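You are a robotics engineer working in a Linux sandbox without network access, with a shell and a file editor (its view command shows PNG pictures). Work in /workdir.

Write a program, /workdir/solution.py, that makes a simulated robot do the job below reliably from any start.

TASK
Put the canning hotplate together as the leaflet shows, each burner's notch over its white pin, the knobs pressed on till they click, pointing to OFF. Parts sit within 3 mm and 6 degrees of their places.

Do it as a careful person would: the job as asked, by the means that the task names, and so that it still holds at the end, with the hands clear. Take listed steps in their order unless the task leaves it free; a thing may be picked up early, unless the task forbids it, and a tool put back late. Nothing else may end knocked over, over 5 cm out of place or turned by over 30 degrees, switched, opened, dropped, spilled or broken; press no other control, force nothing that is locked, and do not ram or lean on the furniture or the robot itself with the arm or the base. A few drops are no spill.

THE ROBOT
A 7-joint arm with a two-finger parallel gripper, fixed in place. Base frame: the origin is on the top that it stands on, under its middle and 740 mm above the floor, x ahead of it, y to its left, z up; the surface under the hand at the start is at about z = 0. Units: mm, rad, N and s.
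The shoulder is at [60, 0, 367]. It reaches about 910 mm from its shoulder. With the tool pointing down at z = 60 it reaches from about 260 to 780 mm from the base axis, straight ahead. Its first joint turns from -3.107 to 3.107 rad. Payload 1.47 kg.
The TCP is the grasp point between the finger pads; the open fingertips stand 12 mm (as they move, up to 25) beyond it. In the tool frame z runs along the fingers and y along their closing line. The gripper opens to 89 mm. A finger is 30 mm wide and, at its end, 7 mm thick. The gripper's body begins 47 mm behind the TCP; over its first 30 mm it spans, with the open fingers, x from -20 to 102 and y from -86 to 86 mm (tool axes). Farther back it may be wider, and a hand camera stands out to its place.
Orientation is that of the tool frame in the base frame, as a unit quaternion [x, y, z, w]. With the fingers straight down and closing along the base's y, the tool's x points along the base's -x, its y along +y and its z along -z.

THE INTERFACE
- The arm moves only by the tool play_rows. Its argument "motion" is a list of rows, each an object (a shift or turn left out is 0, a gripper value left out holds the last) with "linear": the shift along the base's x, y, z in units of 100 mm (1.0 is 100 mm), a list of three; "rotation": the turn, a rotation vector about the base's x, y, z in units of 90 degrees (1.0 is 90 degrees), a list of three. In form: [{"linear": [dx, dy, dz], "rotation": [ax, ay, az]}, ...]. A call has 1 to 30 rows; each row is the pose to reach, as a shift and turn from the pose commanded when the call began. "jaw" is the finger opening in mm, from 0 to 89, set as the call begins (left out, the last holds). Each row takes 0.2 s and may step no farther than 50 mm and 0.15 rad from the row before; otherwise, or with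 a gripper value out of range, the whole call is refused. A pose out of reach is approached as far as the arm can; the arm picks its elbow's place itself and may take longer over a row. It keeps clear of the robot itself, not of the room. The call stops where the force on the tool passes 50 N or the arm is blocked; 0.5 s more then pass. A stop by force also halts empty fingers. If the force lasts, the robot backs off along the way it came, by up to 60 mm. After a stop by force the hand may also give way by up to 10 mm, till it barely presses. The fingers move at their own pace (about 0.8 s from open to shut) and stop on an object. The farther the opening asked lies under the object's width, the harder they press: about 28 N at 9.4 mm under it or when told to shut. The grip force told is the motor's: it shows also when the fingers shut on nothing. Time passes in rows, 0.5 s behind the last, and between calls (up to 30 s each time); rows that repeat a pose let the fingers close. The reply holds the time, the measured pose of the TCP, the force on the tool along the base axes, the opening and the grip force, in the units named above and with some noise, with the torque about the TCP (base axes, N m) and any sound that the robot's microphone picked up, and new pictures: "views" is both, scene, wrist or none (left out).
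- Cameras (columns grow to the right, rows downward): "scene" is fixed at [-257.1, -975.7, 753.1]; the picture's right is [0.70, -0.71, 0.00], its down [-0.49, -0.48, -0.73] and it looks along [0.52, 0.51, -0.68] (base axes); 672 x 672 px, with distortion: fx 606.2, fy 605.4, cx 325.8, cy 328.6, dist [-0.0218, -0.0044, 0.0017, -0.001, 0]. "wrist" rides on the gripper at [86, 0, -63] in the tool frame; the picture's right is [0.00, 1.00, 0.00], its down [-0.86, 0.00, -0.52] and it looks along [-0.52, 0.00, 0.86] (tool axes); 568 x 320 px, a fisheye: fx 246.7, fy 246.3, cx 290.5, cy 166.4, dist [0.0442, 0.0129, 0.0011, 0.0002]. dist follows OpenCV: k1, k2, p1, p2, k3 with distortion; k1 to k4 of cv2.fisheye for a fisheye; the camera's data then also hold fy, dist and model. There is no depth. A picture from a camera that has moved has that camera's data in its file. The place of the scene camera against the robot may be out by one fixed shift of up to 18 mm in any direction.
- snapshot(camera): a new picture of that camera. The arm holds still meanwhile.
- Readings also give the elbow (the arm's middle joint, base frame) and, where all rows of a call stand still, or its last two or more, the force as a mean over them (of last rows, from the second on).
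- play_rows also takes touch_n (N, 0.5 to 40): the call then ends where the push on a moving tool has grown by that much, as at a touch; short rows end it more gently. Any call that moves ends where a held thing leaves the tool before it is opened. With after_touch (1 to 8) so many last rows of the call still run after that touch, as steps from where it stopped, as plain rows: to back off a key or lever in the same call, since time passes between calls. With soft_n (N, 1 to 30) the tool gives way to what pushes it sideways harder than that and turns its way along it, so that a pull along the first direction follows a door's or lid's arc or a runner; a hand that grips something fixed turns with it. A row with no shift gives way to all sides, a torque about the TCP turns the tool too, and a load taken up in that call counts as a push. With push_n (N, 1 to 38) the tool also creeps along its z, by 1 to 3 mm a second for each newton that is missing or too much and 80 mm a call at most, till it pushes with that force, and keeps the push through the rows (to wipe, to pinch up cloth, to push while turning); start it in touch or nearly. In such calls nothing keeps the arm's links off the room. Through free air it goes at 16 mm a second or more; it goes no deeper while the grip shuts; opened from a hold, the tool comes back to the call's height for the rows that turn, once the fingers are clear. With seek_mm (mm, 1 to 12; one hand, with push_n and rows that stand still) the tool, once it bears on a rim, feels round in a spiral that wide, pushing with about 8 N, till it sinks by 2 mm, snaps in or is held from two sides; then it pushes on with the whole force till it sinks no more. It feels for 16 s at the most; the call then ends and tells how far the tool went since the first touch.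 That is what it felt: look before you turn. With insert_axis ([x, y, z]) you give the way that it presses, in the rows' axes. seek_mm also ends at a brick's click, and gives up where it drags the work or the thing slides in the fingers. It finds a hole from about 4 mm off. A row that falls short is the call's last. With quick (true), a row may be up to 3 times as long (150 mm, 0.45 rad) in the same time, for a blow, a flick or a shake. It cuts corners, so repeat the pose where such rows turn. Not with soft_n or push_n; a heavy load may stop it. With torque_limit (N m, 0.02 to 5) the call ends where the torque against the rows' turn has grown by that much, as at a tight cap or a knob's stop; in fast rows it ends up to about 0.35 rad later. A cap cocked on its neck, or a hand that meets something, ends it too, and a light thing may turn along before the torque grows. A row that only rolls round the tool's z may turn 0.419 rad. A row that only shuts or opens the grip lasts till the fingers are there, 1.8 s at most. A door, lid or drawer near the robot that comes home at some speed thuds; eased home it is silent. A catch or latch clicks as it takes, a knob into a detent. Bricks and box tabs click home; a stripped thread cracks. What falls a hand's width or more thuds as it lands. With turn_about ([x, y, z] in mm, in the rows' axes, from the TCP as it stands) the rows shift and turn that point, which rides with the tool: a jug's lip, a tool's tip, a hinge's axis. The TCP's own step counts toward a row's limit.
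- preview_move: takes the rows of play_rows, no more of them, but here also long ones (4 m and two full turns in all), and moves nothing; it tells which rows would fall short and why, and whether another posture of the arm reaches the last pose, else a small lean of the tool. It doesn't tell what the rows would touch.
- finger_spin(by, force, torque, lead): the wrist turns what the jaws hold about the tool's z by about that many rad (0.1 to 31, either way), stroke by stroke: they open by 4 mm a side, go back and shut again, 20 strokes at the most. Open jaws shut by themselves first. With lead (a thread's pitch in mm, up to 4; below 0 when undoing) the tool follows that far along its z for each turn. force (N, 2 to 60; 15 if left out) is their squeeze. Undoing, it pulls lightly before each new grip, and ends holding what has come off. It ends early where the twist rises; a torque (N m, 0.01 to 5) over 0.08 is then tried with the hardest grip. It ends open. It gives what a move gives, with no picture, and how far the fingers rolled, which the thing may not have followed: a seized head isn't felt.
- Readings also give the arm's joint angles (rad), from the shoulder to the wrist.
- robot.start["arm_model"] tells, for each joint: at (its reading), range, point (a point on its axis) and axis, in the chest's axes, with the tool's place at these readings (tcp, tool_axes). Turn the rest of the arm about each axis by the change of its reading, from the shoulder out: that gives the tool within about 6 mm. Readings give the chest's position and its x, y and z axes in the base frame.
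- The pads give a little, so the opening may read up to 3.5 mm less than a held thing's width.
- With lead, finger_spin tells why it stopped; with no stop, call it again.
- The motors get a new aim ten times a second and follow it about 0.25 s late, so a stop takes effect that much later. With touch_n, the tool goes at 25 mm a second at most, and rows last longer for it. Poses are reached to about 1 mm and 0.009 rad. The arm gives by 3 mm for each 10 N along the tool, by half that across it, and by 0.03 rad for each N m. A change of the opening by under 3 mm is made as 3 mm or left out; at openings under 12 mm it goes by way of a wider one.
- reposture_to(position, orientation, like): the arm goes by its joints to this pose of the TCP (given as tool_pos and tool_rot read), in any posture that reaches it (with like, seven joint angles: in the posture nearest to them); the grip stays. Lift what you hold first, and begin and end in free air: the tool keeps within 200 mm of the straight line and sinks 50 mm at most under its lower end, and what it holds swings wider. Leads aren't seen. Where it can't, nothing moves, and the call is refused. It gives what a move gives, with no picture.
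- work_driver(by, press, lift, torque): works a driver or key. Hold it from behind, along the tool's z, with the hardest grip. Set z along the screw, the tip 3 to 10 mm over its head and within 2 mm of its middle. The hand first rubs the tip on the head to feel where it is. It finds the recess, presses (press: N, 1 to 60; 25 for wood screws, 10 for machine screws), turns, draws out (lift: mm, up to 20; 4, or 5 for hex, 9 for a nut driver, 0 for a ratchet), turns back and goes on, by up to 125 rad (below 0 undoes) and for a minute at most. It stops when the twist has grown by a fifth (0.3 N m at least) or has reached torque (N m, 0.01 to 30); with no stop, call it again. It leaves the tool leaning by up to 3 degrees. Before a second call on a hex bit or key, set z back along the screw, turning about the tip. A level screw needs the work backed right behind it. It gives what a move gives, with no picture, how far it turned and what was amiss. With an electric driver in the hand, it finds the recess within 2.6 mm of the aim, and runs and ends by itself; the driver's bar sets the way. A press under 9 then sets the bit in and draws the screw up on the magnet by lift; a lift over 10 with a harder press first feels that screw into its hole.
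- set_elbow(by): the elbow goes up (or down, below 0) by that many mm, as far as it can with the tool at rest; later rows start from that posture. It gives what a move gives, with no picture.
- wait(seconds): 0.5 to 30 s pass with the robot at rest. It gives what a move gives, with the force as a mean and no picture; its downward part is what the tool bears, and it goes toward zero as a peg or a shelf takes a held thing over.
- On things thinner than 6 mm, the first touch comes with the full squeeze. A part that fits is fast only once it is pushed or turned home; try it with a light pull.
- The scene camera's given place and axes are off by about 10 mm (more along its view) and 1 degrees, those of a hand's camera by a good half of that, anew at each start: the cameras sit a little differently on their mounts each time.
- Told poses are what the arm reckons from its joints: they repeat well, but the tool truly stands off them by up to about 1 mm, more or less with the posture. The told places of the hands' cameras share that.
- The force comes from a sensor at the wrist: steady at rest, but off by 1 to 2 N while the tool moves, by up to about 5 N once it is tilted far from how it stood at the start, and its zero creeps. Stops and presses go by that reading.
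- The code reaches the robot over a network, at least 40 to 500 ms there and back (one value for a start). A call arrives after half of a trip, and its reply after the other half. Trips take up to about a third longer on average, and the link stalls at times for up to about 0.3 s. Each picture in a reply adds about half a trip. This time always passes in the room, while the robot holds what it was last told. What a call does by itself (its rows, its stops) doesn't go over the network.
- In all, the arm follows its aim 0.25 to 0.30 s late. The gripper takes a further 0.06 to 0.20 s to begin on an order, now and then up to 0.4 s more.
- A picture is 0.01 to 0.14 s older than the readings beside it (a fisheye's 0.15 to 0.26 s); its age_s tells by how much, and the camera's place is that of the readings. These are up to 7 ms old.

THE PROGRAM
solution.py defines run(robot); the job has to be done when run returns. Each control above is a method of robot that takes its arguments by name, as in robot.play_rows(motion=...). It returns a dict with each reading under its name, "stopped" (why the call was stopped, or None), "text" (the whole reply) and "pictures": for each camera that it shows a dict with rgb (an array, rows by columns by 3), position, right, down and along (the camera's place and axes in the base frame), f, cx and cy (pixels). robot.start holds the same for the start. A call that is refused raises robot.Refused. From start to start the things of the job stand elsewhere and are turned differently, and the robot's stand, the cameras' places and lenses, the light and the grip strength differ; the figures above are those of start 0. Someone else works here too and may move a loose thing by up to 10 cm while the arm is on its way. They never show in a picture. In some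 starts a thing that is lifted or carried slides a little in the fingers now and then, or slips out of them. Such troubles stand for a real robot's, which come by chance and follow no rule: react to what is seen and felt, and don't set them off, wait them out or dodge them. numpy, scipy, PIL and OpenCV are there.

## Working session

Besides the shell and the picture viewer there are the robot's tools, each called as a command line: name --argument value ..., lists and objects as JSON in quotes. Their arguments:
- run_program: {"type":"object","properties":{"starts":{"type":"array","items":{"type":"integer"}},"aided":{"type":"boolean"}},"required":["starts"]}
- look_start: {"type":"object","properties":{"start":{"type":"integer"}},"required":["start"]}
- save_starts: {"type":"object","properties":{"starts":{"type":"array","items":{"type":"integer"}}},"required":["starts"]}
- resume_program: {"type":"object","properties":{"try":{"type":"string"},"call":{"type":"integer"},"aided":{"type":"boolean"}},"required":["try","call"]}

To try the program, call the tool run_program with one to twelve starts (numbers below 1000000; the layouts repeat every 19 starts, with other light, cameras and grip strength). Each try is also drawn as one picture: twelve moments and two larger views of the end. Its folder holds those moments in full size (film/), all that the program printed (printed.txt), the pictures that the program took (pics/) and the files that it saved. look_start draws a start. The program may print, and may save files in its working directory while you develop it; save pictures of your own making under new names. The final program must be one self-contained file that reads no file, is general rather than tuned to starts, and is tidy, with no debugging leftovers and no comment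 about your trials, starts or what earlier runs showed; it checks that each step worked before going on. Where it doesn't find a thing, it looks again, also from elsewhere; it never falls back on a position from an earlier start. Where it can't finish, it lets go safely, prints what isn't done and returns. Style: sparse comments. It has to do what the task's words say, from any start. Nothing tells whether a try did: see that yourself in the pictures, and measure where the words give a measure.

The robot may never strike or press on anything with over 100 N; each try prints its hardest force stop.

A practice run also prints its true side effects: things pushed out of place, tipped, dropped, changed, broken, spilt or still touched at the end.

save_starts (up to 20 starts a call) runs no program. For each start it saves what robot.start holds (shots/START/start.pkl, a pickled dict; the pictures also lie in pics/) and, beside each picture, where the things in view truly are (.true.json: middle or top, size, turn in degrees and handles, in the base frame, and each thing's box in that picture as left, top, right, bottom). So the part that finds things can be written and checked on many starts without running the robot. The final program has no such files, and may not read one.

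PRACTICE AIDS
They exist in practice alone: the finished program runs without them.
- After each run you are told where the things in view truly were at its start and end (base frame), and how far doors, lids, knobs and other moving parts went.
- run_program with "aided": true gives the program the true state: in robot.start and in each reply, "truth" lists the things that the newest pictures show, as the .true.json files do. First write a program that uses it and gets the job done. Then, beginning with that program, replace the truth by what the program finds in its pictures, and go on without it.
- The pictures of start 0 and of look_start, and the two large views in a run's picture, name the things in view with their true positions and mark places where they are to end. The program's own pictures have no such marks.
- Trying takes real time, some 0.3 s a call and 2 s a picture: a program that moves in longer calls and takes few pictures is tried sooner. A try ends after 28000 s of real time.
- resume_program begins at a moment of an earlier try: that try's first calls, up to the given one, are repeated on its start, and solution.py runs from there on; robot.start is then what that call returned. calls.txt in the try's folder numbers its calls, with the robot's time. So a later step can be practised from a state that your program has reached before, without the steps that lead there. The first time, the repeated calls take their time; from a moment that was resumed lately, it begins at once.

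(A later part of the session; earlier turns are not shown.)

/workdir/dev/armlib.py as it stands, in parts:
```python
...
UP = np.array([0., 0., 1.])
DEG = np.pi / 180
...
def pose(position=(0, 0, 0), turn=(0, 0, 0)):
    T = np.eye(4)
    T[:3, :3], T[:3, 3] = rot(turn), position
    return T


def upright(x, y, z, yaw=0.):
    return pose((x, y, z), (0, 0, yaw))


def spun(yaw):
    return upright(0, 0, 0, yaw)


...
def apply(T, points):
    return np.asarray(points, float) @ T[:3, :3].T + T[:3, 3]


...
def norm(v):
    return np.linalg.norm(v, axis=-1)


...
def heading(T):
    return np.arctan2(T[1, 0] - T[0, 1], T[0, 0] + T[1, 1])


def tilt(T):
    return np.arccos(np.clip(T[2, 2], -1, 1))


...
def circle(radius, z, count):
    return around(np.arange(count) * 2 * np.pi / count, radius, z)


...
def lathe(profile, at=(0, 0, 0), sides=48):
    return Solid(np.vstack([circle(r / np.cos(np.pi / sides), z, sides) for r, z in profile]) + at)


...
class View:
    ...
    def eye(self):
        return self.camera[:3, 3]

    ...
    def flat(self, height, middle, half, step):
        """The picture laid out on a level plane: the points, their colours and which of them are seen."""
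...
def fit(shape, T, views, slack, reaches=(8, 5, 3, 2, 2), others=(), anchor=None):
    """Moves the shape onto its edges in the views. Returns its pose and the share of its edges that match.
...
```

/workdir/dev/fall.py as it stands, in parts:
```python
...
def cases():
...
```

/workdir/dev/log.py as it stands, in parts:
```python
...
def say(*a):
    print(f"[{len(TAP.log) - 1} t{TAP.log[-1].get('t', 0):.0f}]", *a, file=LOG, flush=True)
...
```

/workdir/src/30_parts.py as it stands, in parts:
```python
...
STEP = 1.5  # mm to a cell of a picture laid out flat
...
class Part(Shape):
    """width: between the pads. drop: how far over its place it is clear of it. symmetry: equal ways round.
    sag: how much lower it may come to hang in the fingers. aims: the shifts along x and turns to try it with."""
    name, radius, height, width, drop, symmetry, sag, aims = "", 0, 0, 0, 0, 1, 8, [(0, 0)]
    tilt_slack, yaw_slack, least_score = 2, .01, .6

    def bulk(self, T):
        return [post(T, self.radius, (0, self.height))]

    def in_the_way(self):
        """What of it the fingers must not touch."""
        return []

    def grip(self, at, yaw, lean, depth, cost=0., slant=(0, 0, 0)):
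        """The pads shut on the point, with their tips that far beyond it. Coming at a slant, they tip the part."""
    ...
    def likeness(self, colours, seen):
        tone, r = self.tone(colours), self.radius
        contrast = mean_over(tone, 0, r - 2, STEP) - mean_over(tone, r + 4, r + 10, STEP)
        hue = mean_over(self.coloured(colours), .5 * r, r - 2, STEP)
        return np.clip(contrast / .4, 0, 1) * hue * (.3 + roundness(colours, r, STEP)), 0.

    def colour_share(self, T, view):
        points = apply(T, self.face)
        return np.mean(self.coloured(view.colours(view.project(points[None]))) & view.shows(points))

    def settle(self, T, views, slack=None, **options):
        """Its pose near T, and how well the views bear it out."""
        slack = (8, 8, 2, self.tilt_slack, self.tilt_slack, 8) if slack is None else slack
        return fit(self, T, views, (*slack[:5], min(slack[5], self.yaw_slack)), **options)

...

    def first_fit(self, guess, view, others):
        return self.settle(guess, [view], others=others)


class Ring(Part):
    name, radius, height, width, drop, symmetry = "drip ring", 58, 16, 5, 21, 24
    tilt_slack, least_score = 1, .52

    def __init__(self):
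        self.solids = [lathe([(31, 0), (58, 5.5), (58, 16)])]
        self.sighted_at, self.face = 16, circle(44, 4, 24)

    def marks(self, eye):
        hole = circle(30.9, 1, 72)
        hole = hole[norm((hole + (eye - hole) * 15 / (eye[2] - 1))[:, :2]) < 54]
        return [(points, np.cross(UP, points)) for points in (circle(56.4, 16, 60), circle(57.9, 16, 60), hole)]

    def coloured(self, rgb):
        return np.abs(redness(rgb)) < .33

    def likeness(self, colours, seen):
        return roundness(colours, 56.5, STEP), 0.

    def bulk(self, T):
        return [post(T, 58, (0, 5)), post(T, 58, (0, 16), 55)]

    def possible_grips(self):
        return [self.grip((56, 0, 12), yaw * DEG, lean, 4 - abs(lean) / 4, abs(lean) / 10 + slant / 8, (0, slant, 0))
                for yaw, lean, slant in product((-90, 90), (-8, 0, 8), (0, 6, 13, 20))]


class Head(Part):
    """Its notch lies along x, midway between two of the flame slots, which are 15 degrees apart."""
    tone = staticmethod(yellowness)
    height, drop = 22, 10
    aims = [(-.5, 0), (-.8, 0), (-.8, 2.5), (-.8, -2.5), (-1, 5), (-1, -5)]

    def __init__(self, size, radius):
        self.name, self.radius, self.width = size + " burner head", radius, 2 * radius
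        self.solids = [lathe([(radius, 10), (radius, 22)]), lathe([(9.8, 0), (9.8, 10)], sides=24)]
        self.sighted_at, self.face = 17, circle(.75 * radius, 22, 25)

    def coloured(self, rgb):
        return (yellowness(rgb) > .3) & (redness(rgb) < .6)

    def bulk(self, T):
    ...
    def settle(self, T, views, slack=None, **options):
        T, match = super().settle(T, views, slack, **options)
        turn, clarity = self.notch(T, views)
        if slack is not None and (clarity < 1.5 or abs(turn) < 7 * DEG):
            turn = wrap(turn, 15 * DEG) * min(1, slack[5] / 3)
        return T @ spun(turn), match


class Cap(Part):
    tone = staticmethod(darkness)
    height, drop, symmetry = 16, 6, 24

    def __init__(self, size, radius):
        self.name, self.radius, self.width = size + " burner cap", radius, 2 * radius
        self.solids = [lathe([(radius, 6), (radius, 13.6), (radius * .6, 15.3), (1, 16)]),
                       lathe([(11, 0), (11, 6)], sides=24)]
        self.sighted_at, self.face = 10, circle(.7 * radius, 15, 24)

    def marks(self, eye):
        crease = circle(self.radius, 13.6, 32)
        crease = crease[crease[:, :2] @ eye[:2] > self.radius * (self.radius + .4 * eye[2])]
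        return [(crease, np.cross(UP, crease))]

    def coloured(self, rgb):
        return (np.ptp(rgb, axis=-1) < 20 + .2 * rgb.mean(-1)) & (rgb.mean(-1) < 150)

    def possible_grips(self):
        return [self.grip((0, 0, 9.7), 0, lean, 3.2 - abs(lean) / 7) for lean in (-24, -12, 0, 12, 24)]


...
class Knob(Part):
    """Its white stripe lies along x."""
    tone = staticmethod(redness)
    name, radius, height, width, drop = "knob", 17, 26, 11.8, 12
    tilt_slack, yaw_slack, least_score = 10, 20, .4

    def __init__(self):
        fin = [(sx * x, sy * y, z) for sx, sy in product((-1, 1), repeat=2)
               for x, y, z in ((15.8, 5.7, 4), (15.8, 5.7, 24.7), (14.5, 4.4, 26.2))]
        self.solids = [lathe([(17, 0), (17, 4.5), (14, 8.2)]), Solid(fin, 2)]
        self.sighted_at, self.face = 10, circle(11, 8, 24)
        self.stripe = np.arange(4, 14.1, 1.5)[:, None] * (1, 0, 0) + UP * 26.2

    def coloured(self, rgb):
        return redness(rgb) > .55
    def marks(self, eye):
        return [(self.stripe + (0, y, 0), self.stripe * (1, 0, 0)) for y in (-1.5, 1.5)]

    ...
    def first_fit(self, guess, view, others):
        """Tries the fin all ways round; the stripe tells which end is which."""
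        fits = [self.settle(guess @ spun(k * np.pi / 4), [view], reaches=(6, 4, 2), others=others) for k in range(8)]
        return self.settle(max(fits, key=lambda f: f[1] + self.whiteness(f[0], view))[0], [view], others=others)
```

View /workdir/dev/a.png

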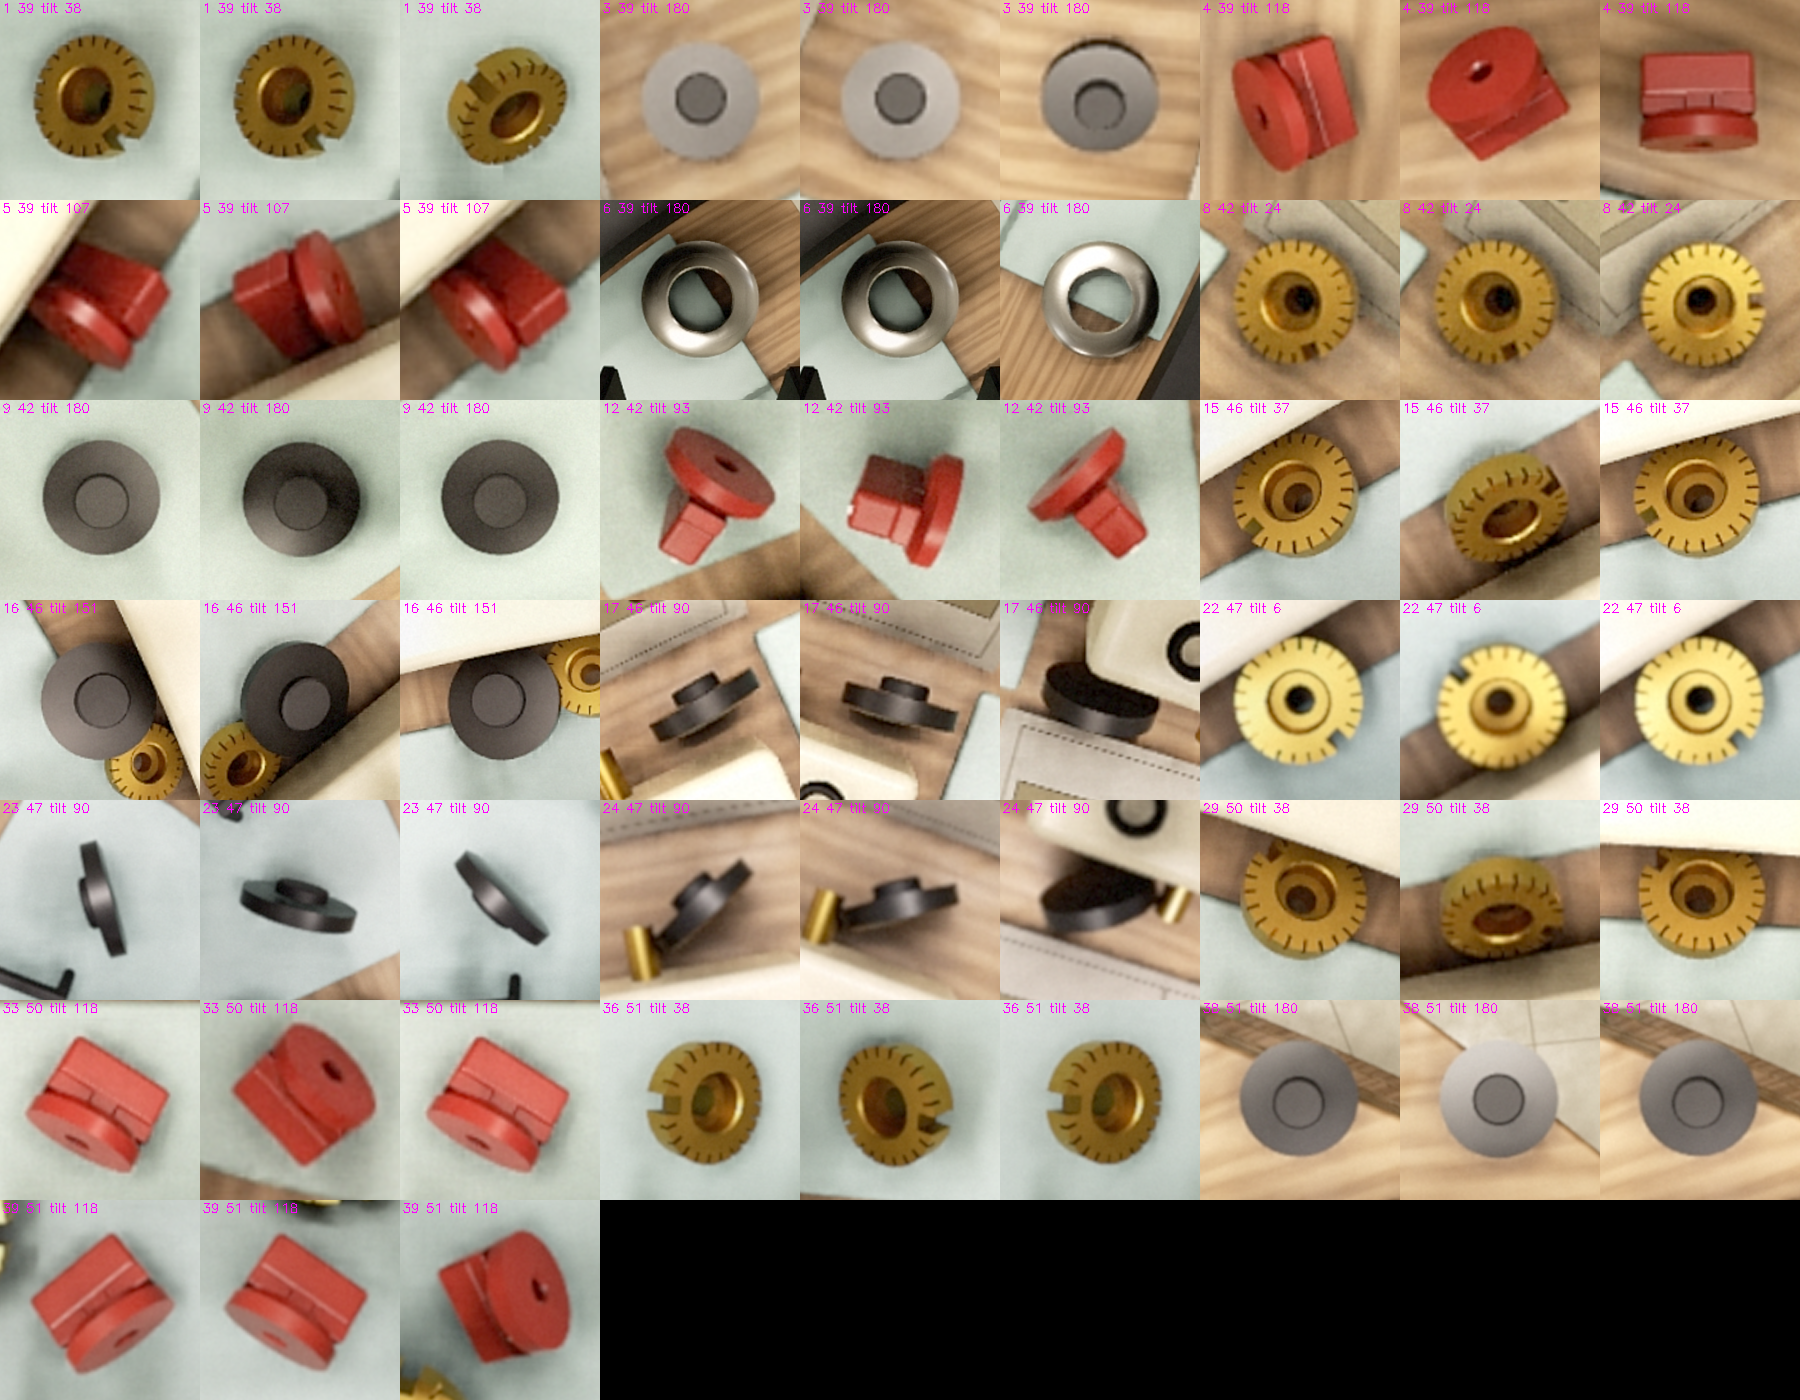

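```bash
cd /workdir; rm -rf dev/src_v2; cp -r src dev/src_v2; python3 - <<'EOF'
p='src/30_parts.py'; s=open(p).read()
s=s.replace('''    sag: how much lower it may come to hang in the fingers. aims: the shifts along x and turns to try it with."""
    name, radius, height, width, drop, symmetry, sag, aims = "", 0, 0, 0, 0, 1, 8, [(0, 0)]
''','''    sag: how much lower it may come to hang in the fingers. aims: the shifts along x and turns to try it with.
    rests: how it may lie after a fall, as its turn about its axis, its tip, and the number of directions to try."""
    name, radius, height, width, drop, symmetry, sag = "", 0, 0, 0, 0, 1, 8
    aims, rests = [(0, 0)], []
''')
s=s.replace('''    def first_fit(self, guess, view, others):
        return self.settle(guess, [view], others=others)
''','''    def first_fit(self, guess, view, others):
        return self.settle(guess, [view], others=others)

    def middle(self, T):
        return apply(T, UP * self.height / 2)

    def foot(self, T):
        return np.r_[self.middle(T)[:2], apply(T, self.points)[:, 2].min()]

    def resting(self, T, foot):
        return pose(foot - self.foot(T)) @ T

    def fallen_fit(self, guess, views, others):
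        """Tries the ways in which it may have come to lie, upright among them."""
        def fitted(T, reaches):
            return fit(self, T, views, (8, 8, 4, 10, 10, 20), reaches, others, pose(self.middle(T)))

        def merit(found):
            return found[1] + self.underside_bonus * (found[0][2, 2] < -.7)

        foot = self.foot(guess)
        starts = [self.first_fit(self.resting(spun(heading(guess)), foot), views[-1], others)[0], guess]
        starts += [self.resting(spun(2 * np.pi * k / count) @ pose(turn=(0, tip * DEG, 0)) @ spun(turn * DEG), foot)
                   for turn, tip, count in self.rests for k in range(count)]
        rough = sorted((fitted(T, (12, 6, 3)) for T in starts), key=merit)
        fits = [fitted(T, (5, 3, 2, 2)) for T, _ in rough[-4:]]
        say('      fits', [(round(tilt(T) / DEG), round(float(m), 2)) for T, m in fits])  # DEV
        return max(fits, key=merit)
''')
s=s.replace("    tilt_slack, yaw_slack, least_score = 2, .01, .6\n","    tilt_slack, yaw_slack, least_score, underside_bonus = 2, .01, .6, 0\n")
s=s.replace("    tilt_slack, least_score = 1, .52\n","    tilt_slack, least_score, rests = 1, .52, [(0, 180, 1)]\n")
s=s.replace('''    aims = [(-.5, 0), (-.8, 0), (-.8, 2.5), (-.8, -2.5), (-1, 5), (-1, -5)]
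''','''    aims = [(-.5, 0), (-.8, 0), (-.8, 2.5), (-.8, -2.5), (-1, 5), (-1, -5)]
    rests = [(0, 38, 8), (0, 90, 8), (0, 180, 1)]
''')
s=s.replace('''    height, drop, symmetry = 16, 6, 24
''','''    height, drop, symmetry = 16, 6, 24
    rests, underside_bonus = [(0, 90, 8), (0, 180, 1)], .12
''')
s=s.replace("lathe([(11, 0), (11, 6)], sides=24)]","lathe([(.44 * radius, 0), (.44 * radius, 6)], sides=24)]")
s=s.replace('''        crease = circle(self.radius, 13.6, 32)
''','''        if eye[2] < 0:
            stub = circle(.44 * self.radius, 0, 32)
            return [(stub, np.cross(UP, stub))]
        crease = circle(self.radius, 13.6, 32)
''')
s=s.replace('''    tilt_slack, yaw_slack, least_score = 10, 20, .4
''','''    tilt_slack, yaw_slack, least_score = 10, 20, .4
    rests = [(90, 118, 10), (0, 93, 10), (0, 180, 6)]
''')
s=s.replace('''        return [(self.stripe + (0, y, 0), self.stripe * (1, 0, 0)) for y in (-1.5, 1.5)]''',
'''        return [(self.stripe + (0, y, 0), self.stripe * (1, 0, 0)) for y in (-1.5, 1.5) if eye[2] > 60]''')
open(p,'w').write(s)
EOF
cd dev; cat > f1.py <<'EOF'
from fall import *
import lib, time, multiprocessing as mp
OUT=[]
lib.say=lambda *a: OUT.append(a[-1])
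C=list(cases())
def job(i):
    c=C[i]; S=c['shape']; OUT.clear(); t=time.time(); s=''
    for v in [c['far']]+c['views'][:1]:
        pts,col,seen=v.flat(8+S.sighted_at,c['centre'],60+1.5*S.radius,STEP); sc=S.likeness(col,seen)[0]*seen
        near=norm((pts-c['centre'])[...,:2])<18; k=np.unravel_index(np.argmax(sc*near),sc.shape); s+=f' sc {sc[k]:.2f}'
        g=upright(*pts[k][:2],8)
        T,m=S.fallen_fit(g,[v],()); s+=f' tilt {tilt(T)/DEG:3.0f} m {m:.2f} d {norm(S.middle(T)-c["centre"]):4.1f} |'
    T,m=S.fallen_fit(T,c['views'],())
    bad=abs(tilt(T)/DEG-c['tilt'])>8 or norm(S.middle(T)-c['centre'])>3
    return f"{i:2d} {S.name[:17]:17s} {c['tilt']:3d} {s} joint {tilt(T)/DEG:3.0f} m {m:.2f} {(S.middle(T)-c['centre']).round(1)} col {S.colour_share(T,c['views'][0]):.1f} {'BAD' if bad else ''} {OUT[-1]} {time.time()-t:.0f}s"
if __name__=='__main__':
    for r in mp.Pool(2).imap(job,[int(a) for a in sys.argv[1:]] or range(len(C))): print(r,flush=True)
EOF
OMP_NUM_THREADS=1 python3 f1.py
```

```text
 0 large burner head   0  sc 0.94 tilt  20 m 1.00 d  7.0 | sc 0.83 tilt  25 m 0.95 d  2.9 | joint   2 m 0.93 [-0.4 -0.1  0.8] col 1.0  [(179, 0.9), (2, 0.88), (2, 0.88), (2, 0.93)] 1s
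 1 small burner head  38  sc 1.05 tilt  54 m 0.98 d  6.2 | sc 0.95 tilt  37 m 0.96 d  1.2 | joint  37 m 0.95 [-0.5  0.1 -0.3] col 1.0  [(10, 0.67), (37, 0.95), (37, 0.95), (37, 0.95)] 1s
 2 large burner cap    0  sc 1.07 tilt   3 m 0.87 d  2.5 | sc 1.08 tilt   1 m 0.98 d  1.8 | joint   0 m 0.98 [-0.6 -0.6  1.2] col 0.9  [(166, 0.67), (175, 0.67), (0, 0.98), (1, 0.98)] 1s
 3 small burner cap  180  sc 0.09 tilt 150 m 0.44 d 11.4 | sc 0.32 tilt 172 m 0.53 d  9.1 | joint 176 m 0.58 [-1.2 -0.2  1.7] col 1.0  [(97, 0.41), (89, 0.44), (176, 0.58), (175, 0.58)] 1s
 4 knob              118  sc 0.99 tilt 121 m 1.00 d 11.0 | sc 0.87 tilt 117 m 0.95 d  0.8 | joint 115 m 0.93 [ 0.6 -0.5  1.6] col 1.0  [(114, 0.83), (115, 0.92), (115, 0.93), (115, 0.93)] 2s
 5 knob              107  sc 0.84 tilt 111 m 0.85 d  2.6 | sc 0.80 tilt 102 m 0.93 d  6.3 | joint 104 m 0.86 [-0.1 -0.7  3.3] col 0.9 BAD [(86, 0.63), (100, 0.74), (105, 0.85), (104, 0.86)] 2s
 6 drip ring         180  sc 0.77 tilt   9 m 0.74 d  2.8 | sc 0.79 tilt 174 m 0.74 d  5.7 | joint 173 m 0.77 [ 0.2 -0.2  4.5] col 1.0 BAD [(172, 0.74), (173, 0.77), (12, 0.43)] 1s
 7 large burner head   0  sc 1.03 tilt  12 m 0.96 d  7.6 | sc 0.68 tilt   1 m 0.93 d  0.9 | joint   1 m 0.95 [ 0.4  0.2 -0.2] col 1.0  [(179, 0.91), (1, 0.95), (2, 0.93), (1, 0.95)] 1s
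 8 small burner head  24  sc 0.76 tilt 149 m 0.79 d  7.6 | sc 0.73 tilt  13 m 0.89 d  3.7 | joint  17 m 0.85 [-1.5  1.9  2.1] col 1.0 BAD [(3, 0.83), (8, 0.84), (17, 0.85), (178, 0.8)] 1s
 9 large burner cap  180  sc 1.27 tilt 179 m 1.00 d  4.6 | sc 1.21 tilt 180 m 0.99 d  4.0 | joint 177 m 0.94 [ 0.5 -0.2 -0.2] col 1.0  [(105, 0.27), (1, 1.0), (177, 0.94), (177, 0.94)] 1s
10 small burner cap    0  sc 1.02 tilt 153 m 0.76 d 10.2 | sc 0.91 tilt 166 m 0.74 d  6.9 | joint 166 m 0.67 [ 1.2 -0.4  5. ] col 1.0 BAD [(132, 0.53), (23, 0.76), (150, 0.66), (166, 0.67)] 1s
11 knob                0  sc 1.04 tilt 170 m 1.00 d  7.6 | sc 0.94 tilt   0 m 1.00 d  1.3 | joint   0 m 0.99 [0.5 1.  0.5] col 0.9  [(177, 0.87), (177, 0.87), (0, 0.99), (0, 0.99)] 2s
12 knob               93  sc 0.38 tilt  93 m 0.99 d  3.0 | sc 0.51 tilt  93 m 0.96 d  0.7 | joint  93 m 0.99 [ 0.3  0.1 -0.8] col 1.0  [(111, 0.38), (93, 0.99), (93, 0.99), (93, 0.99)] 2s
13 drip ring           0  sc 0.83 tilt   3 m 0.98 d  1.4 | sc 0.90 tilt   5 m 0.80 d  3.1 | joint   0 m 0.85 [-0.  -0.  -0.2] col 1.0  [(178, 0.66), (0, 0.85), (0, 0.84)] 0s
14 large burner head   0  sc 0.17 tilt  46 m 0.62 d  9.8 | sc 0.80 tilt   3 m 0.95 d  1.0 | joint   2 m 0.94 [-0.1  0.1  1.4] col 1.0  [(3, 0.93), (177, 0.92), (0, 0.92), (2, 0.94)] 1s
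15 small burner head  37  sc 0.84 tilt 139 m 0.88 d 18.8 | sc 0.84 tilt  24 m 0.88 d  3.5 | joint  36 m 0.86 [ 0.2 -0.1 -0.5] col 1.0  [(144, 0.83), (36, 0.86), (37, 0.85), (36, 0.84)] 1s
16 large burner cap  151  sc 0.86 tilt 154 m 0.90 d  2.9 | sc 0.73 tilt 153 m 0.78 d  1.4 | joint 154 m 0.80 [-0.5  0.4  0.1] col 1.0  [(98, 0.23), (28, 0.71), (154, 0.79), (154, 0.8)] 1s
17 small burner cap   90  sc 0.22 tilt 149 m 0.56 d  6.6 | sc 0.20 tilt 140 m 0.45 d 14.6 | joint 137 m 0.35 [-9.8 -7.5  5.3] col 0.4 BAD [(87, 0.29), (77, 0.37), (137, 0.35), (160, 0.32)] 1s
18 knob                0  sc 0.96 tilt 177 m 0.91 d  7.7 | sc 0.79 tilt   1 m 0.99 d  0.6 | joint   0 m 0.93 [-0.4 -0.3  0.2] col 1.0  [(176, 0.84), (176, 0.84), (0, 0.93), (0, 0.93)] 2s
19 knob                0  sc 0.95 tilt   0 m 1.00 d  0.2 | sc 0.94 tilt   1 m 0.99 d  3.5 | joint   1 m 0.97 [ 0.4 -0.2  4.8] col 0.9 BAD [(161, 0.86), (161, 0.86), (1, 0.97), (1, 0.97)] 2s
20 drip ring           0  sc 0.82 tilt   2 m 0.82 d  1.4 | sc 0.82 tilt   4 m 0.86 d  1.6 | joint 168 m 0.58 [ 0.5 -0.3 -8.8] col 1.0 BAD [(168, 0.58), (13, 0.55), (4, 0.23)] 0s
21 large burner head   0  sc 0.60 tilt  10 m 1.00 d  1.9 | sc 0.84 tilt   2 m 0.98 d  1.9 | joint   1 m 0.95 [ 0.3 -0.   0.4] col 1.0  [(1, 0.93), (1, 0.95), (1, 0.93), (178, 0.94)] 1s
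22 small burner head   6  sc 1.02 tilt   3 m 0.71 d  0.8 | sc 0.78 tilt  37 m 0.61 d  5.1 | joint  22 m 0.62 [-0.3  0.8  4.5] col 1.0 BAD [(19, 0.56), (22, 0.62), (9, 0.62), (23, 0.57)] 1s
23 large burner cap   90  sc 0.31 tilt  91 m 0.88 d  4.3 | sc 0.18 tilt  96 m 0.47 d 15.1 | joint 162 m 0.12 [ 18.5  12.1 -13.4] col 0.2 BAD [(85, 0.17), (89, 0.16), (86, 0.23), (162, 0.12)] 1s
24 small burner cap   90  sc 0.35 tilt 169 m 0.57 d 15.5 | sc 0.24 tilt 157 m 0.37 d 15.3 | joint 152 m 0.26 [-12.1  -5.9   7.8] col 0.5 BAD [(88, 0.3), (93, 0.35), (152, 0.26), (146, 0.26)] 1s
25 knob                0  sc 1.08 tilt 169 m 1.00 d  3.8 | sc 0.98 tilt   1 m 1.00 d  0.9 | joint   0 m 0.99 [ 0.  -0.1  0.8] col 0.9  [(179, 0.84), (179, 0.84), (0, 0.99), (0, 0.99)] 2s
26 knob                0  sc 1.01 tilt 170 m 0.98 d  4.8 | sc 1.00 tilt   0 m 0.97 d  1.5 | joint   0 m 0.98 [-0.2  0.1  1.9] col 1.0  [(164, 0.73), (164, 0.73), (0, 0.98), (0, 0.97)] 2s
27 drip ring           0  sc 0.21 tilt   4 m 0.65 d  7.9 | sc 0.51 tilt   9 m 0.43 d  9.5 | joint 179 m 0.50 [  0.2   0.3 -13.2] col 1.0 BAD [(179, 0.5), (20, 0.5), (22, 0.49)] 0s
28 large burner head   0  sc 0.63 tilt  50 m 0.70 d 10.7 | sc 0.69 tilt   1 m 0.89 d  1.1 | joint 179 m 0.88 [-0.7  0.2 11.2] col 1.0 BAD [(1, 0.87), (179, 0.88), (1, 0.87), (1, 0.86)] 1s
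29 small burner head  38  sc 0.76 tilt  37 m 0.80 d  7.9 | sc 0.82 tilt  48 m 0.80 d  4.7 | joint  38 m 0.83 [-0.   0.8  0.3] col 1.0  [(38, 0.8), (38, 0.83), (38, 0.78), (38, 0.81)] 1s
30 large burner cap    0  sc 0.89 tilt 151 m 0.70 d 10.3 | sc 0.89 tilt 167 m 0.78 d  8.7 | joint   5 m 0.80 [-0.8 -0.2  1.5] col 0.9  [(148, 0.57), (169, 0.67), (169, 0.65), (5, 0.8)] 1s
31 small burner cap    0  sc 1.10 tilt 142 m 0.88 d 26.9 | sc 1.04 tilt   4 m 0.98 d  7.2 | joint   4 m 0.99 [-0.2  1.  -0.4] col 1.0  [(161, 0.78), (159, 0.78), (5, 0.99), (4, 0.99)] 1s
32 knob                0  sc 1.08 tilt   1 m 0.99 d  2.2 | sc 0.88 tilt   0 m 1.00 d  1.9 | joint   1 m 0.98 [-0.9  1.   1.3] col 0.9  [(177, 0.81), (177, 0.81), (1, 0.98), (1, 0.98)] 2s
33 knob              118  sc 1.01 tilt 119 m 1.00 d  1.7 | sc 0.84 tilt 118 m 1.00 d  1.3 | joint 118 m 1.00 [0.2 0.8 0.5] col 1.0  [(93, 0.85), (118, 1.0), (118, 1.0), (118, 1.0)] 2s
34 drip ring           0  sc 0.81 tilt 138 m 0.79 d  6.1 | sc 0.84 tilt   2 m 0.90 d  2.5 | joint   1 m 0.88 [-0.2  0.3  1.2] col 1.0  [(171, 0.62), (1, 0.88), (1, 0.88)] 0s
35 large burner head   0  sc 0.69 tilt  52 m 0.70 d  9.1 | sc 0.83 tilt   2 m 0.98 d  0.3 | joint   1 m 0.95 [0.1 0.  0.7] col 1.0  [(1, 0.95), (1, 0.95), (1, 0.95), (178, 0.95)] 1s
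36 small burner head  38  sc 1.15 tilt  36 m 0.96 d  0.9 | sc 1.03 tilt  37 m 0.96 d  0.7 | joint  37 m 0.95 [ 0.4 -0.3  0.6] col 1.0  [(37, 0.95), (37, 0.94), (37, 0.94), (37, 0.94)] 1s
37 large burner cap    0  sc 0.04 tilt  86 m 0.37 d 30.5 | sc 0.02 tilt  90 m 0.74 d 30.3 | joint  91 m 0.76 [10.   7.9 21.4] col 0.0 BAD [(143, 0.34), (92, 0.73), (91, 0.71), (91, 0.76)] 1s
38 small burner cap  180  sc 1.15 tilt 176 m 0.99 d  7.1 | sc 0.86 tilt 179 m 0.77 d  1.8 | joint 175 m 0.74 [ 0.3  0.6 -3.4] col 1.0 BAD [(97, 0.33), (175, 0.74), (8, 0.22), (175, 0.7)] 1s
39 knob              118  sc 0.98 tilt 118 m 1.00 d  2.8 | sc 0.84 tilt 118 m 0.99 d  0.7 | joint 118 m 0.99 [-0.1  0.5  0.8] col 1.0  [(146, 0.62), (95, 0.7), (118, 0.99), (118, 0.99)] 2s
40 knob                0  sc 1.05 tilt 179 m 1.00 d  4.8 | sc 1.05 tilt   0 m 1.00 d  1.8 | joint   0 m 0.98 [-0.1 -0.7  2.5] col 1.0  [(174, 0.93), (174, 0.93), (0, 0.98), (0, 0.98)] 2s
41 drip ring           0  sc 0.82 tilt  10 m 0.81 d  5.4 | sc 0.81 tilt 165 m 0.60 d  7.9 | joint 171 m 0.68 [  0.2  -0.3 -12.2] col 1.0 BAD [(7, 0.27), (170, 0.54), (171, 0.68)] 0s
```

```bash
cd /workdir; ls; ls src dev; wc -l src/*.py; cat dev/build.sh
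```

```text
__pycache__
dev
pics
runs
shots
solution.py
src
start0
dev:
a.png
armlib.py
b.png
ba1.py
base.py
base2.py
base3.py
base4.py
build.sh
c.png
cal17.pkl
cam.py
crop.py
e1.py
e2.py
e3.py
e4.py
e5.py
e6.py
e7.py
f1.py
fall.py
fing.py
kin.py
lib.py
log.py
m0.png
m12.png
m18.png
m6.png
mm.py
mont.py
prof.py
s.sh
scatter.py
sh.py
src_v1
src_v2
t1.py
t10.py
t11.py
t12.py
t13.py
t14.py
t2.py
t3.py
t4.py
t5.py
t6.py
t7.py
t8.py
t9.py
w0.png
w1.png
x1.py
x10.py
x2.py
x3.py
x4.py
x5.py
x6.py
x7.py
x8.py
x9.py
z.png
z2.png

src:
00_head.py
10_geom.py
20_view.py
25_room.py
30_parts.py
40_arm.py
50_find.py
60_job.py
   14 src/00_head.py
   90 src/10_geom.py
  206 src/20_view.py
   61 src/25_room.py
  312 src/30_parts.py
  182 src/40_arm.py
   61 src/50_find.py
  453 src/60_job.py
 1379 total
#!/bin/bash
cd /workdir
if [ "$1" = final ]; then cat src/*.py | grep -v '# DEV$' > solution.py; else cat src/*.py dev/log.py > solution.py; fi
python3 -m py_compile solution.py && wc -l solution.py
```

```bash
cd /workdir; cat src/00_head.py src/10_geom.py src/20_view.py src/25_room.py
```

```text
"""Assembles the canning hotplate: drip rings, burner heads, caps, pan supports, knobs."""
from collections import namedtuple
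from contextlib import suppress
from functools import cache, cached_property
from itertools import pairwise, product

import cv2
import numpy as np
from scipy.ndimage import median_filter, uniform_filter1d
from scipy.spatial import ConvexHull
from scipy.spatial.transform import Rotation

UP = np.array([0., 0., 1.])
DEG = np.pi / 180


# ---------------------------------------------------------------- poses

def rot(vector):
    return Rotation.from_rotvec(vector).as_matrix()


def rotvec(T):
    return Rotation.from_matrix(T[..., :3, :3]).as_rotvec()


def pose(position=(0, 0, 0), turn=(0, 0, 0)):
    T = np.eye(4)
    T[:3, :3], T[:3, 3] = rot(turn), position
    return T


def upright(x, y, z, yaw=0.):
    return pose((x, y, z), (0, 0, yaw))


def spun(yaw):
    return upright(0, 0, 0, yaw)


def inv(T):
    return np.linalg.inv(T)


def apply(T, points):
    return np.asarray(points, float) @ T[:3, :3].T + T[:3, 3]


def raised(T, height):
    return pose(UP * height) @ T


def nudged(T, step):
    return T @ pose(step[:3], step[3:6])


def offset(T, other):
    D = inv(T) @ other
    return np.r_[D[:3, 3], rotvec(D)]


def norm(v):
    return np.linalg.norm(v, axis=-1)


def unit(v):
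    return v / (norm(v)[..., None] + 1e-12)


def distance(A, B):
    return norm(A[:3, 3] - B[:3, 3])


def angle(A, B):
    return norm(offset(A, B)[3:])


def wrap(a, period=2 * np.pi):
    return (a + period / 2) % period - period / 2


def heading(T):
    return np.arctan2(T[1, 0] - T[0, 1], T[0, 0] + T[1, 1])


def tilt(T):
    return np.arccos(np.clip(T[2, 2], -1, 1))


def around(angles, radius=1., z=0.):
    return np.stack(np.broadcast_arrays(radius * np.cos(angles), radius * np.sin(angles), z), -1)


def circle(radius, z, count):
    return around(np.arange(count) * 2 * np.pi / count, radius, z)


def fingertip(width):
    """How far the fingertips stand beyond the TCP: the fingers swing on an arc."""
    return np.sqrt(55 ** 2 - ((width - 18) / 2) ** 2) - 30


def tool_pose(reply):
    return pose(reply["tool_pos"], Rotation.from_quat(reply["tool_rot"]).as_rotvec())


# ---------------------------------------------------------------- pictures

class Solid:
    """A convex body: its faces, and points along its edges with the two faces that meet there."""

    def __init__(self, corners, spacing=3.):
        self.corners = corners = np.asarray(corners, float)
        hull = ConvexHull(corners)
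        self.planes = np.unique(hull.equations.round(4), axis=0)
        normals, samples = hull.equations[:, :3], []
        for i, k in product(range(len(normals)), range(3)):
            j = hull.neighbors[i, k]
            if j > i and normals[i] @ normals[j] < 0.9999:
                a, b = corners[np.delete(hull.simplices[i], k)]
                count = max(1, round(norm(b - a) / spacing))
                samples += [(a + (b - a) * (n + .5) / count, b - a, normals[i], normals[j]) for n in range(count)]
        self.points, self.tangents, self.left, self.right = np.array(samples).transpose(1, 0, 2)

    def outline(self, eye):
        sight = eye - self.points
        keep = ((self.left * sight).sum(1) > 0) != ((self.right * sight).sum(1) > 0)
        outward = unit(np.cross(self.tangents[keep], sight[keep]))
        sign = np.sign((outward * (self.left + self.right)[keep]).sum(1))
        return self.points[keep], outward * sign[:, None]

    def entry(self, eye, points, margin=0.):
        """Where the sight lines enter the body: 1 is at the point, infinity is never."""
        rate = (points - eye) @ self.planes[:, :3].T
        t = (margin - self.planes[:, :3] @ eye - self.planes[:, 3]) / np.where(rate == 0, 1e-9, rate)
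        enter, leave = np.where(rate < 0, t, 0).max(1), np.where(rate >= 0, t, np.inf).min(1)
        return np.where(enter < leave, enter, np.inf)


def block(xs, ys, zs, spacing=3.):
    return Solid(list(product(xs, ys, zs)), spacing)


def lathe(profile, at=(0, 0, 0), sides=48):
    return Solid(np.vstack([circle(r / np.cos(np.pi / sides), z, sides) for r, z in profile]) + at)


def finger_boxes(width):
    """Extents along x, y and z, in the tool frame, of the parts of both fingers."""
    tip = fingertip(width)
    parts = ((15, 0, 7, -18, 0), (15, 0, 12, -42, -18), (17, 4, 26, -62, -38), (17, 4, 40, -75, -55))
    return [((-x, x), (side * (width / 2 + inner), side * (width / 2 + outer)), (tip + back, tip + front))
            for x, inner, outer, back, front in parts for side in (-1, 1)]


class View:
    """A wrist picture, with the camera's told place corrected by the error of its mount."""

    def __init__(self, reply, mount):
        picture = reply["pictures"]["wrist"]
        self.image = picture["rgb"].astype(np.float32)
        axes = np.array([picture["right"], picture["down"], picture["along"]]).T
        self.told = pose(picture["position"], rotvec(axes))
        self.camera = self.told @ mount
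        self.focal = np.array([picture["f"], picture["fy"]])
        self.centre = np.array([picture["cx"], picture["cy"]])
        self.bend = np.r_[1, picture["dist"]][::-1]
        self.tool = tool_pose(reply)
        self.fingers = [block(*box, spacing=99) for box in finger_boxes(reply["width"])]

    @property
    def eye(self):
        return self.camera[:3, 3]

    def project(self, points, camera=None):
        q = apply(inv(self.camera if camera is None else camera), points)
        theta = np.arctan2(norm(q[..., :2]), q[..., 2])
        return unit(q[..., :2]) * (theta * np.polyval(self.bend, theta ** 2))[..., None] * self.focal + self.centre

    def colours(self, pixels):
        grid = pixels.astype(np.float32)
        return np.maximum(cv2.remap(self.image, grid, None, cv2.INTER_CUBIC, borderMode=cv2.BORDER_REPLICATE), 0)

    def framed(self, pixels, border=4):
        size = np.array(self.image.shape[1::-1])
        inside = ((pixels > border) & (pixels < size - 1 - border)).all(-1)
        return inside & (norm((pixels - self.centre) / self.focal) < 1.08)

    def shows(self, points, others=()):
        """Which points lie in the picture, clear of the fingers and not behind the other things."""
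        seen = self.framed(self.project(points))
        for solids, T, depth in [(self.fingers, self.tool, 9.)] + list(others):
            eye, local = apply(inv(T), self.eye), apply(inv(T), points)
            for solid in solids:
                seen &= solid.entry(eye, local, 1.) > depth
        return seen

    def flat(self, height, middle, half, step):
        """The picture laid out on a level plane: the points, their colours and which of them are seen."""
        grid = np.arange(-half, half + step / 2, step)
        points = np.stack(np.meshgrid(middle[0] + grid, middle[1] + grid, [height], indexing="ij"), -1)[:, :, 0]
        pixels = self.project(points)
        free = np.ones(self.image.shape[:2], np.float32)
        for solid in self.fingers:
            corners = self.project(apply(self.tool, np.vstack([solid.corners, solid.points])))
            cv2.fillConvexPoly(free, cv2.convexHull(corners.astype(np.int32)), 0)
        free = cv2.remap(cv2.erode(free, np.ones((5, 5))), pixels.astype(np.float32), None, cv2.INTER_NEAREST)
        return points, self.colours(pixels), self.framed(pixels, 2) & (free > 0)


def darkness(rgb):
    return -np.log(rgb.mean(-1) + 25)


def redness(rgb):
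    return np.log((rgb[..., 0] + 15) / (rgb[..., 1] + 15))


def yellowness(rgb):
    return 2 * (rgb[..., 1] - rgb[..., 2]) / (rgb[..., 1] + rgb[..., 2] + 30)


def find_edges(view, shape, T, reach, others=()):
    """For the shape's edge points in sight: the nearest fitting edge in the picture, across each."""
    points, outward, toned = shape.edges(apply(inv(T), view.eye))
    seen = view.shows(apply(T, points), others)
    points, outward, toned = points[seen], outward[seen], toned[seen]
    if not len(points):
        return points, np.zeros((0, 2)), np.zeros(0), np.zeros(0)
    pixels = view.project(apply(T, points))
    normals = unit(view.project(apply(T, points + outward)) - pixels)
    steps = np.arange(-reach - 2, reach + 2.1, .5)
    colours = view.colours(pixels[:, None] + normals[:, None] * steps[:, None])
    light = colours ** 2.2  # the lens blurs in linear light
    slope = norm(light[:, 4:] - light[:, :-4])
    before, middle, after = slope[:, 1:-3], slope[:, 2:-2], slope[:, 3:-1]
    contrast = norm(colours[:, 7:-1] - colours[:, 1:-7])
    strength = contrast / (contrast + 50) * ((middle >= before) & (middle > after) & (contrast > 15))
    if shape.tone:
        tone = shape.tone(colours)
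        strength *= np.where(toned[:, None], np.clip((tone[:, :-8] - tone[:, 8:]) / .5, 0, 1), 1)
    best = np.arange(len(points)), np.argmax(strength * np.exp(-.5 * (steps[4:-4] / reach) ** 2), 1)
    fine = (before - after)[best] / np.minimum((before - 2 * middle + after)[best], -1e-6) / 4
    gap = steps[4:-4][best[1]] + np.clip(fine, -.5, .5)
    return points, normals, (pixels * normals).sum(1) + gap, np.minimum(strength[best] / .5, 1)


def misfit(view, T, found, camera=None):
    points, normals, levels, _ = found
    return (view.project(apply(T, points), camera) * normals).sum(1) - levels


def descend(residuals, weights, sigma, x, scale):
    """Reweighted Gauss-Newton steps on edge residuals (px), with a prior of sigma round x = 0."""
    for _ in range(3):
        r = residuals(x)
        J = np.array([residuals(x + h) - r for h in np.eye(len(x)) * 1e-4]).T / 1e-4
        w = weights / (1 + (r / scale) ** 2) ** 2
        x = x - np.linalg.solve(J.T * w @ J + np.diag(sigma ** -2), J.T @ (w * r) + x / sigma ** 2)
    return x


def fit(shape, T, views, slack, reaches=(8, 5, 3, 2, 2), others=(), anchor=None):
    """Moves the shape onto its edges in the views. Returns its pose and the share of its edges that match.

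    slack tells by how much (mm and degrees) it may be off from T, along and about the anchor's axes."""
    anchor = T if anchor is None else anchor
    rest, sigma = inv(anchor) @ T, np.r_[slack[:3], np.multiply(slack[3:], DEG), .3]
    x, match = np.zeros(7), 0.
    for reach in reaches:
        found = [find_edges(view, shape, T, reach, others) for view in views]
        strength = np.concatenate([f[3] for f in found])
        if len(strength) < 6:
            return anchor @ rest, 0.

        def residuals(x):  # x[6] is the blur that makes a thing look larger or smaller
            return np.concatenate([misfit(view, nudged(anchor, x) @ rest, f) for view, f in zip(views, found)]) + x[6]

        weights = np.concatenate([f[3] * min(3, 150 / max(len(f[3]), 1)) for f in found])
        x = descend(residuals, weights, sigma, x, .6 * reach)
        T = nudged(anchor, x) @ rest
        match = np.mean((np.abs(residuals(x)) < 1.2) & (strength > .3))
    return T, match


def polar_grid(reach, step):
    grid = np.arange(-int(reach / step), int(reach / step) + 1) * step
    return grid[:, None] + 1j * grid


def mean_over(values, inner, outer, step, harmonic=0):
    """At each point, the mean of the values over a ring round it."""
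    grid = polar_grid(outer, step)
    kernel = (np.abs(grid) >= inner) & (np.abs(grid) <= outer)
    kernel = kernel / kernel.sum() * np.exp(-1j * harmonic * np.angle(grid))
    total = cv2.filter2D(values.real.astype(np.float32), -1, kernel.real)
    return total - cv2.filter2D(values.imag.astype(np.float32), -1, kernel.imag) if harmonic else total


def roundness(colours, radius, step):
    """At each point, how well the edges round it follow a circle of that radius."""
    gradient = cv2.Sobel(colours, -1, 0, 1) + 1j * cv2.Sobel(colours, -1, 1, 0)
    squares = (gradient ** 2).sum(-1)
    return mean_over(squares / (np.abs(squares) + 50 ** 2), radius - 2, radius + 2, step, 2)


def peaks(score, threshold, apart, most):
    score = score.astype(np.float32)
    top = (score > threshold) & (score == cv2.dilate(score, np.ones((2 * apart + 1,) * 2)))
    return sorted(map(tuple, np.argwhere(top)), key=lambda at: -score[at])[:most]


# ---------------------------------------------------------------- room to move

def box(T, xs, ys, zs):
    low, high = np.sort([xs, ys, zs]).T
    return inv(T @ pose((low + high) / 2)), (high - low) / 2, None


def post(T, radius, zs, bore=None):
    bore = -radius if bore is None else bore
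    half = np.array([radius - bore, radius, zs[1] - zs[0]]) / 2
    return inv(T @ pose(UP * np.mean(zs))), half, (radius + bore) / 2


def gaps_to(obstacle, points):
    T, half, radius = obstacle
    gaps = np.abs(apply(T, points))
    if radius is not None:
        gaps[..., 0], gaps[..., 1] = np.abs(norm(gaps[..., :2]) - radius), 0
    gaps -= half
    return norm(np.maximum(gaps, 0)) + np.minimum(gaps.max(-1), 0)


def clearance(frames, points, obstacles, enough=40.):
    """For each frame, the least distance from the obstacles of the points that ride with it."""
    frames = np.asarray(frames)
    least = np.full(len(frames), enough)
    for group in (points[norm(points) < 75], points[norm(points) >= 75]):
        if len(group):
            middle = group.mean(0)
            middles, size = frames[:, :3, :3] @ middle + frames[:, :3, 3], norm(group - middle).max()
            world = group @ frames[:, :3, :3].transpose(0, 2, 1) + frames[:, None, :3, 3]
            for obstacle in obstacles:
                near = gaps_to(obstacle, middles) < size + least
                least[near] = np.minimum(least[near], gaps_to(obstacle, world[near]).min(1))
    return least


def skin(extents, spacing):
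    """Points on the faces of a box."""
    axes = [np.linspace(a, b, int(abs(b - a) / spacing) + 2) for a, b in extents]
    points = np.array(list(product(*axes)))
    return points[(np.abs(points[:, :, None] - np.array(extents)) < 1e-6).any((1, 2))]


@cache
def hand_points(*widths):
    """The fingers at these openings, and with some room to spare the camera, the gripper and the wrist."""
    body = [((20, 108), (-36, 36), (-104, -41)), ((-42, 42), (-58, 58), (-150, -66)),
            ((-52, 52), (-52, 52), (-290, -150))]
    fingers = [skin(extents, 6 if i < 4 else 12) for width in widths for i, extents in enumerate(finger_boxes(width))]
    return np.vstack(fingers + [skin(extents, 26) for extents in body])


def hand(yaw, lean=0.):
    """Fingers down and the camera on the side of yaw, leaning so that the fingers point to that side."""
    return spun(yaw) @ pose(turn=(0, -lean, 0)) @ pose(turn=(np.pi, 0, 0))


STAND = [box(np.eye(4), (-150, 136), (-130, 200), (55, 100)), post(upright(60, 0, 0), 70, (100, 450))]
```

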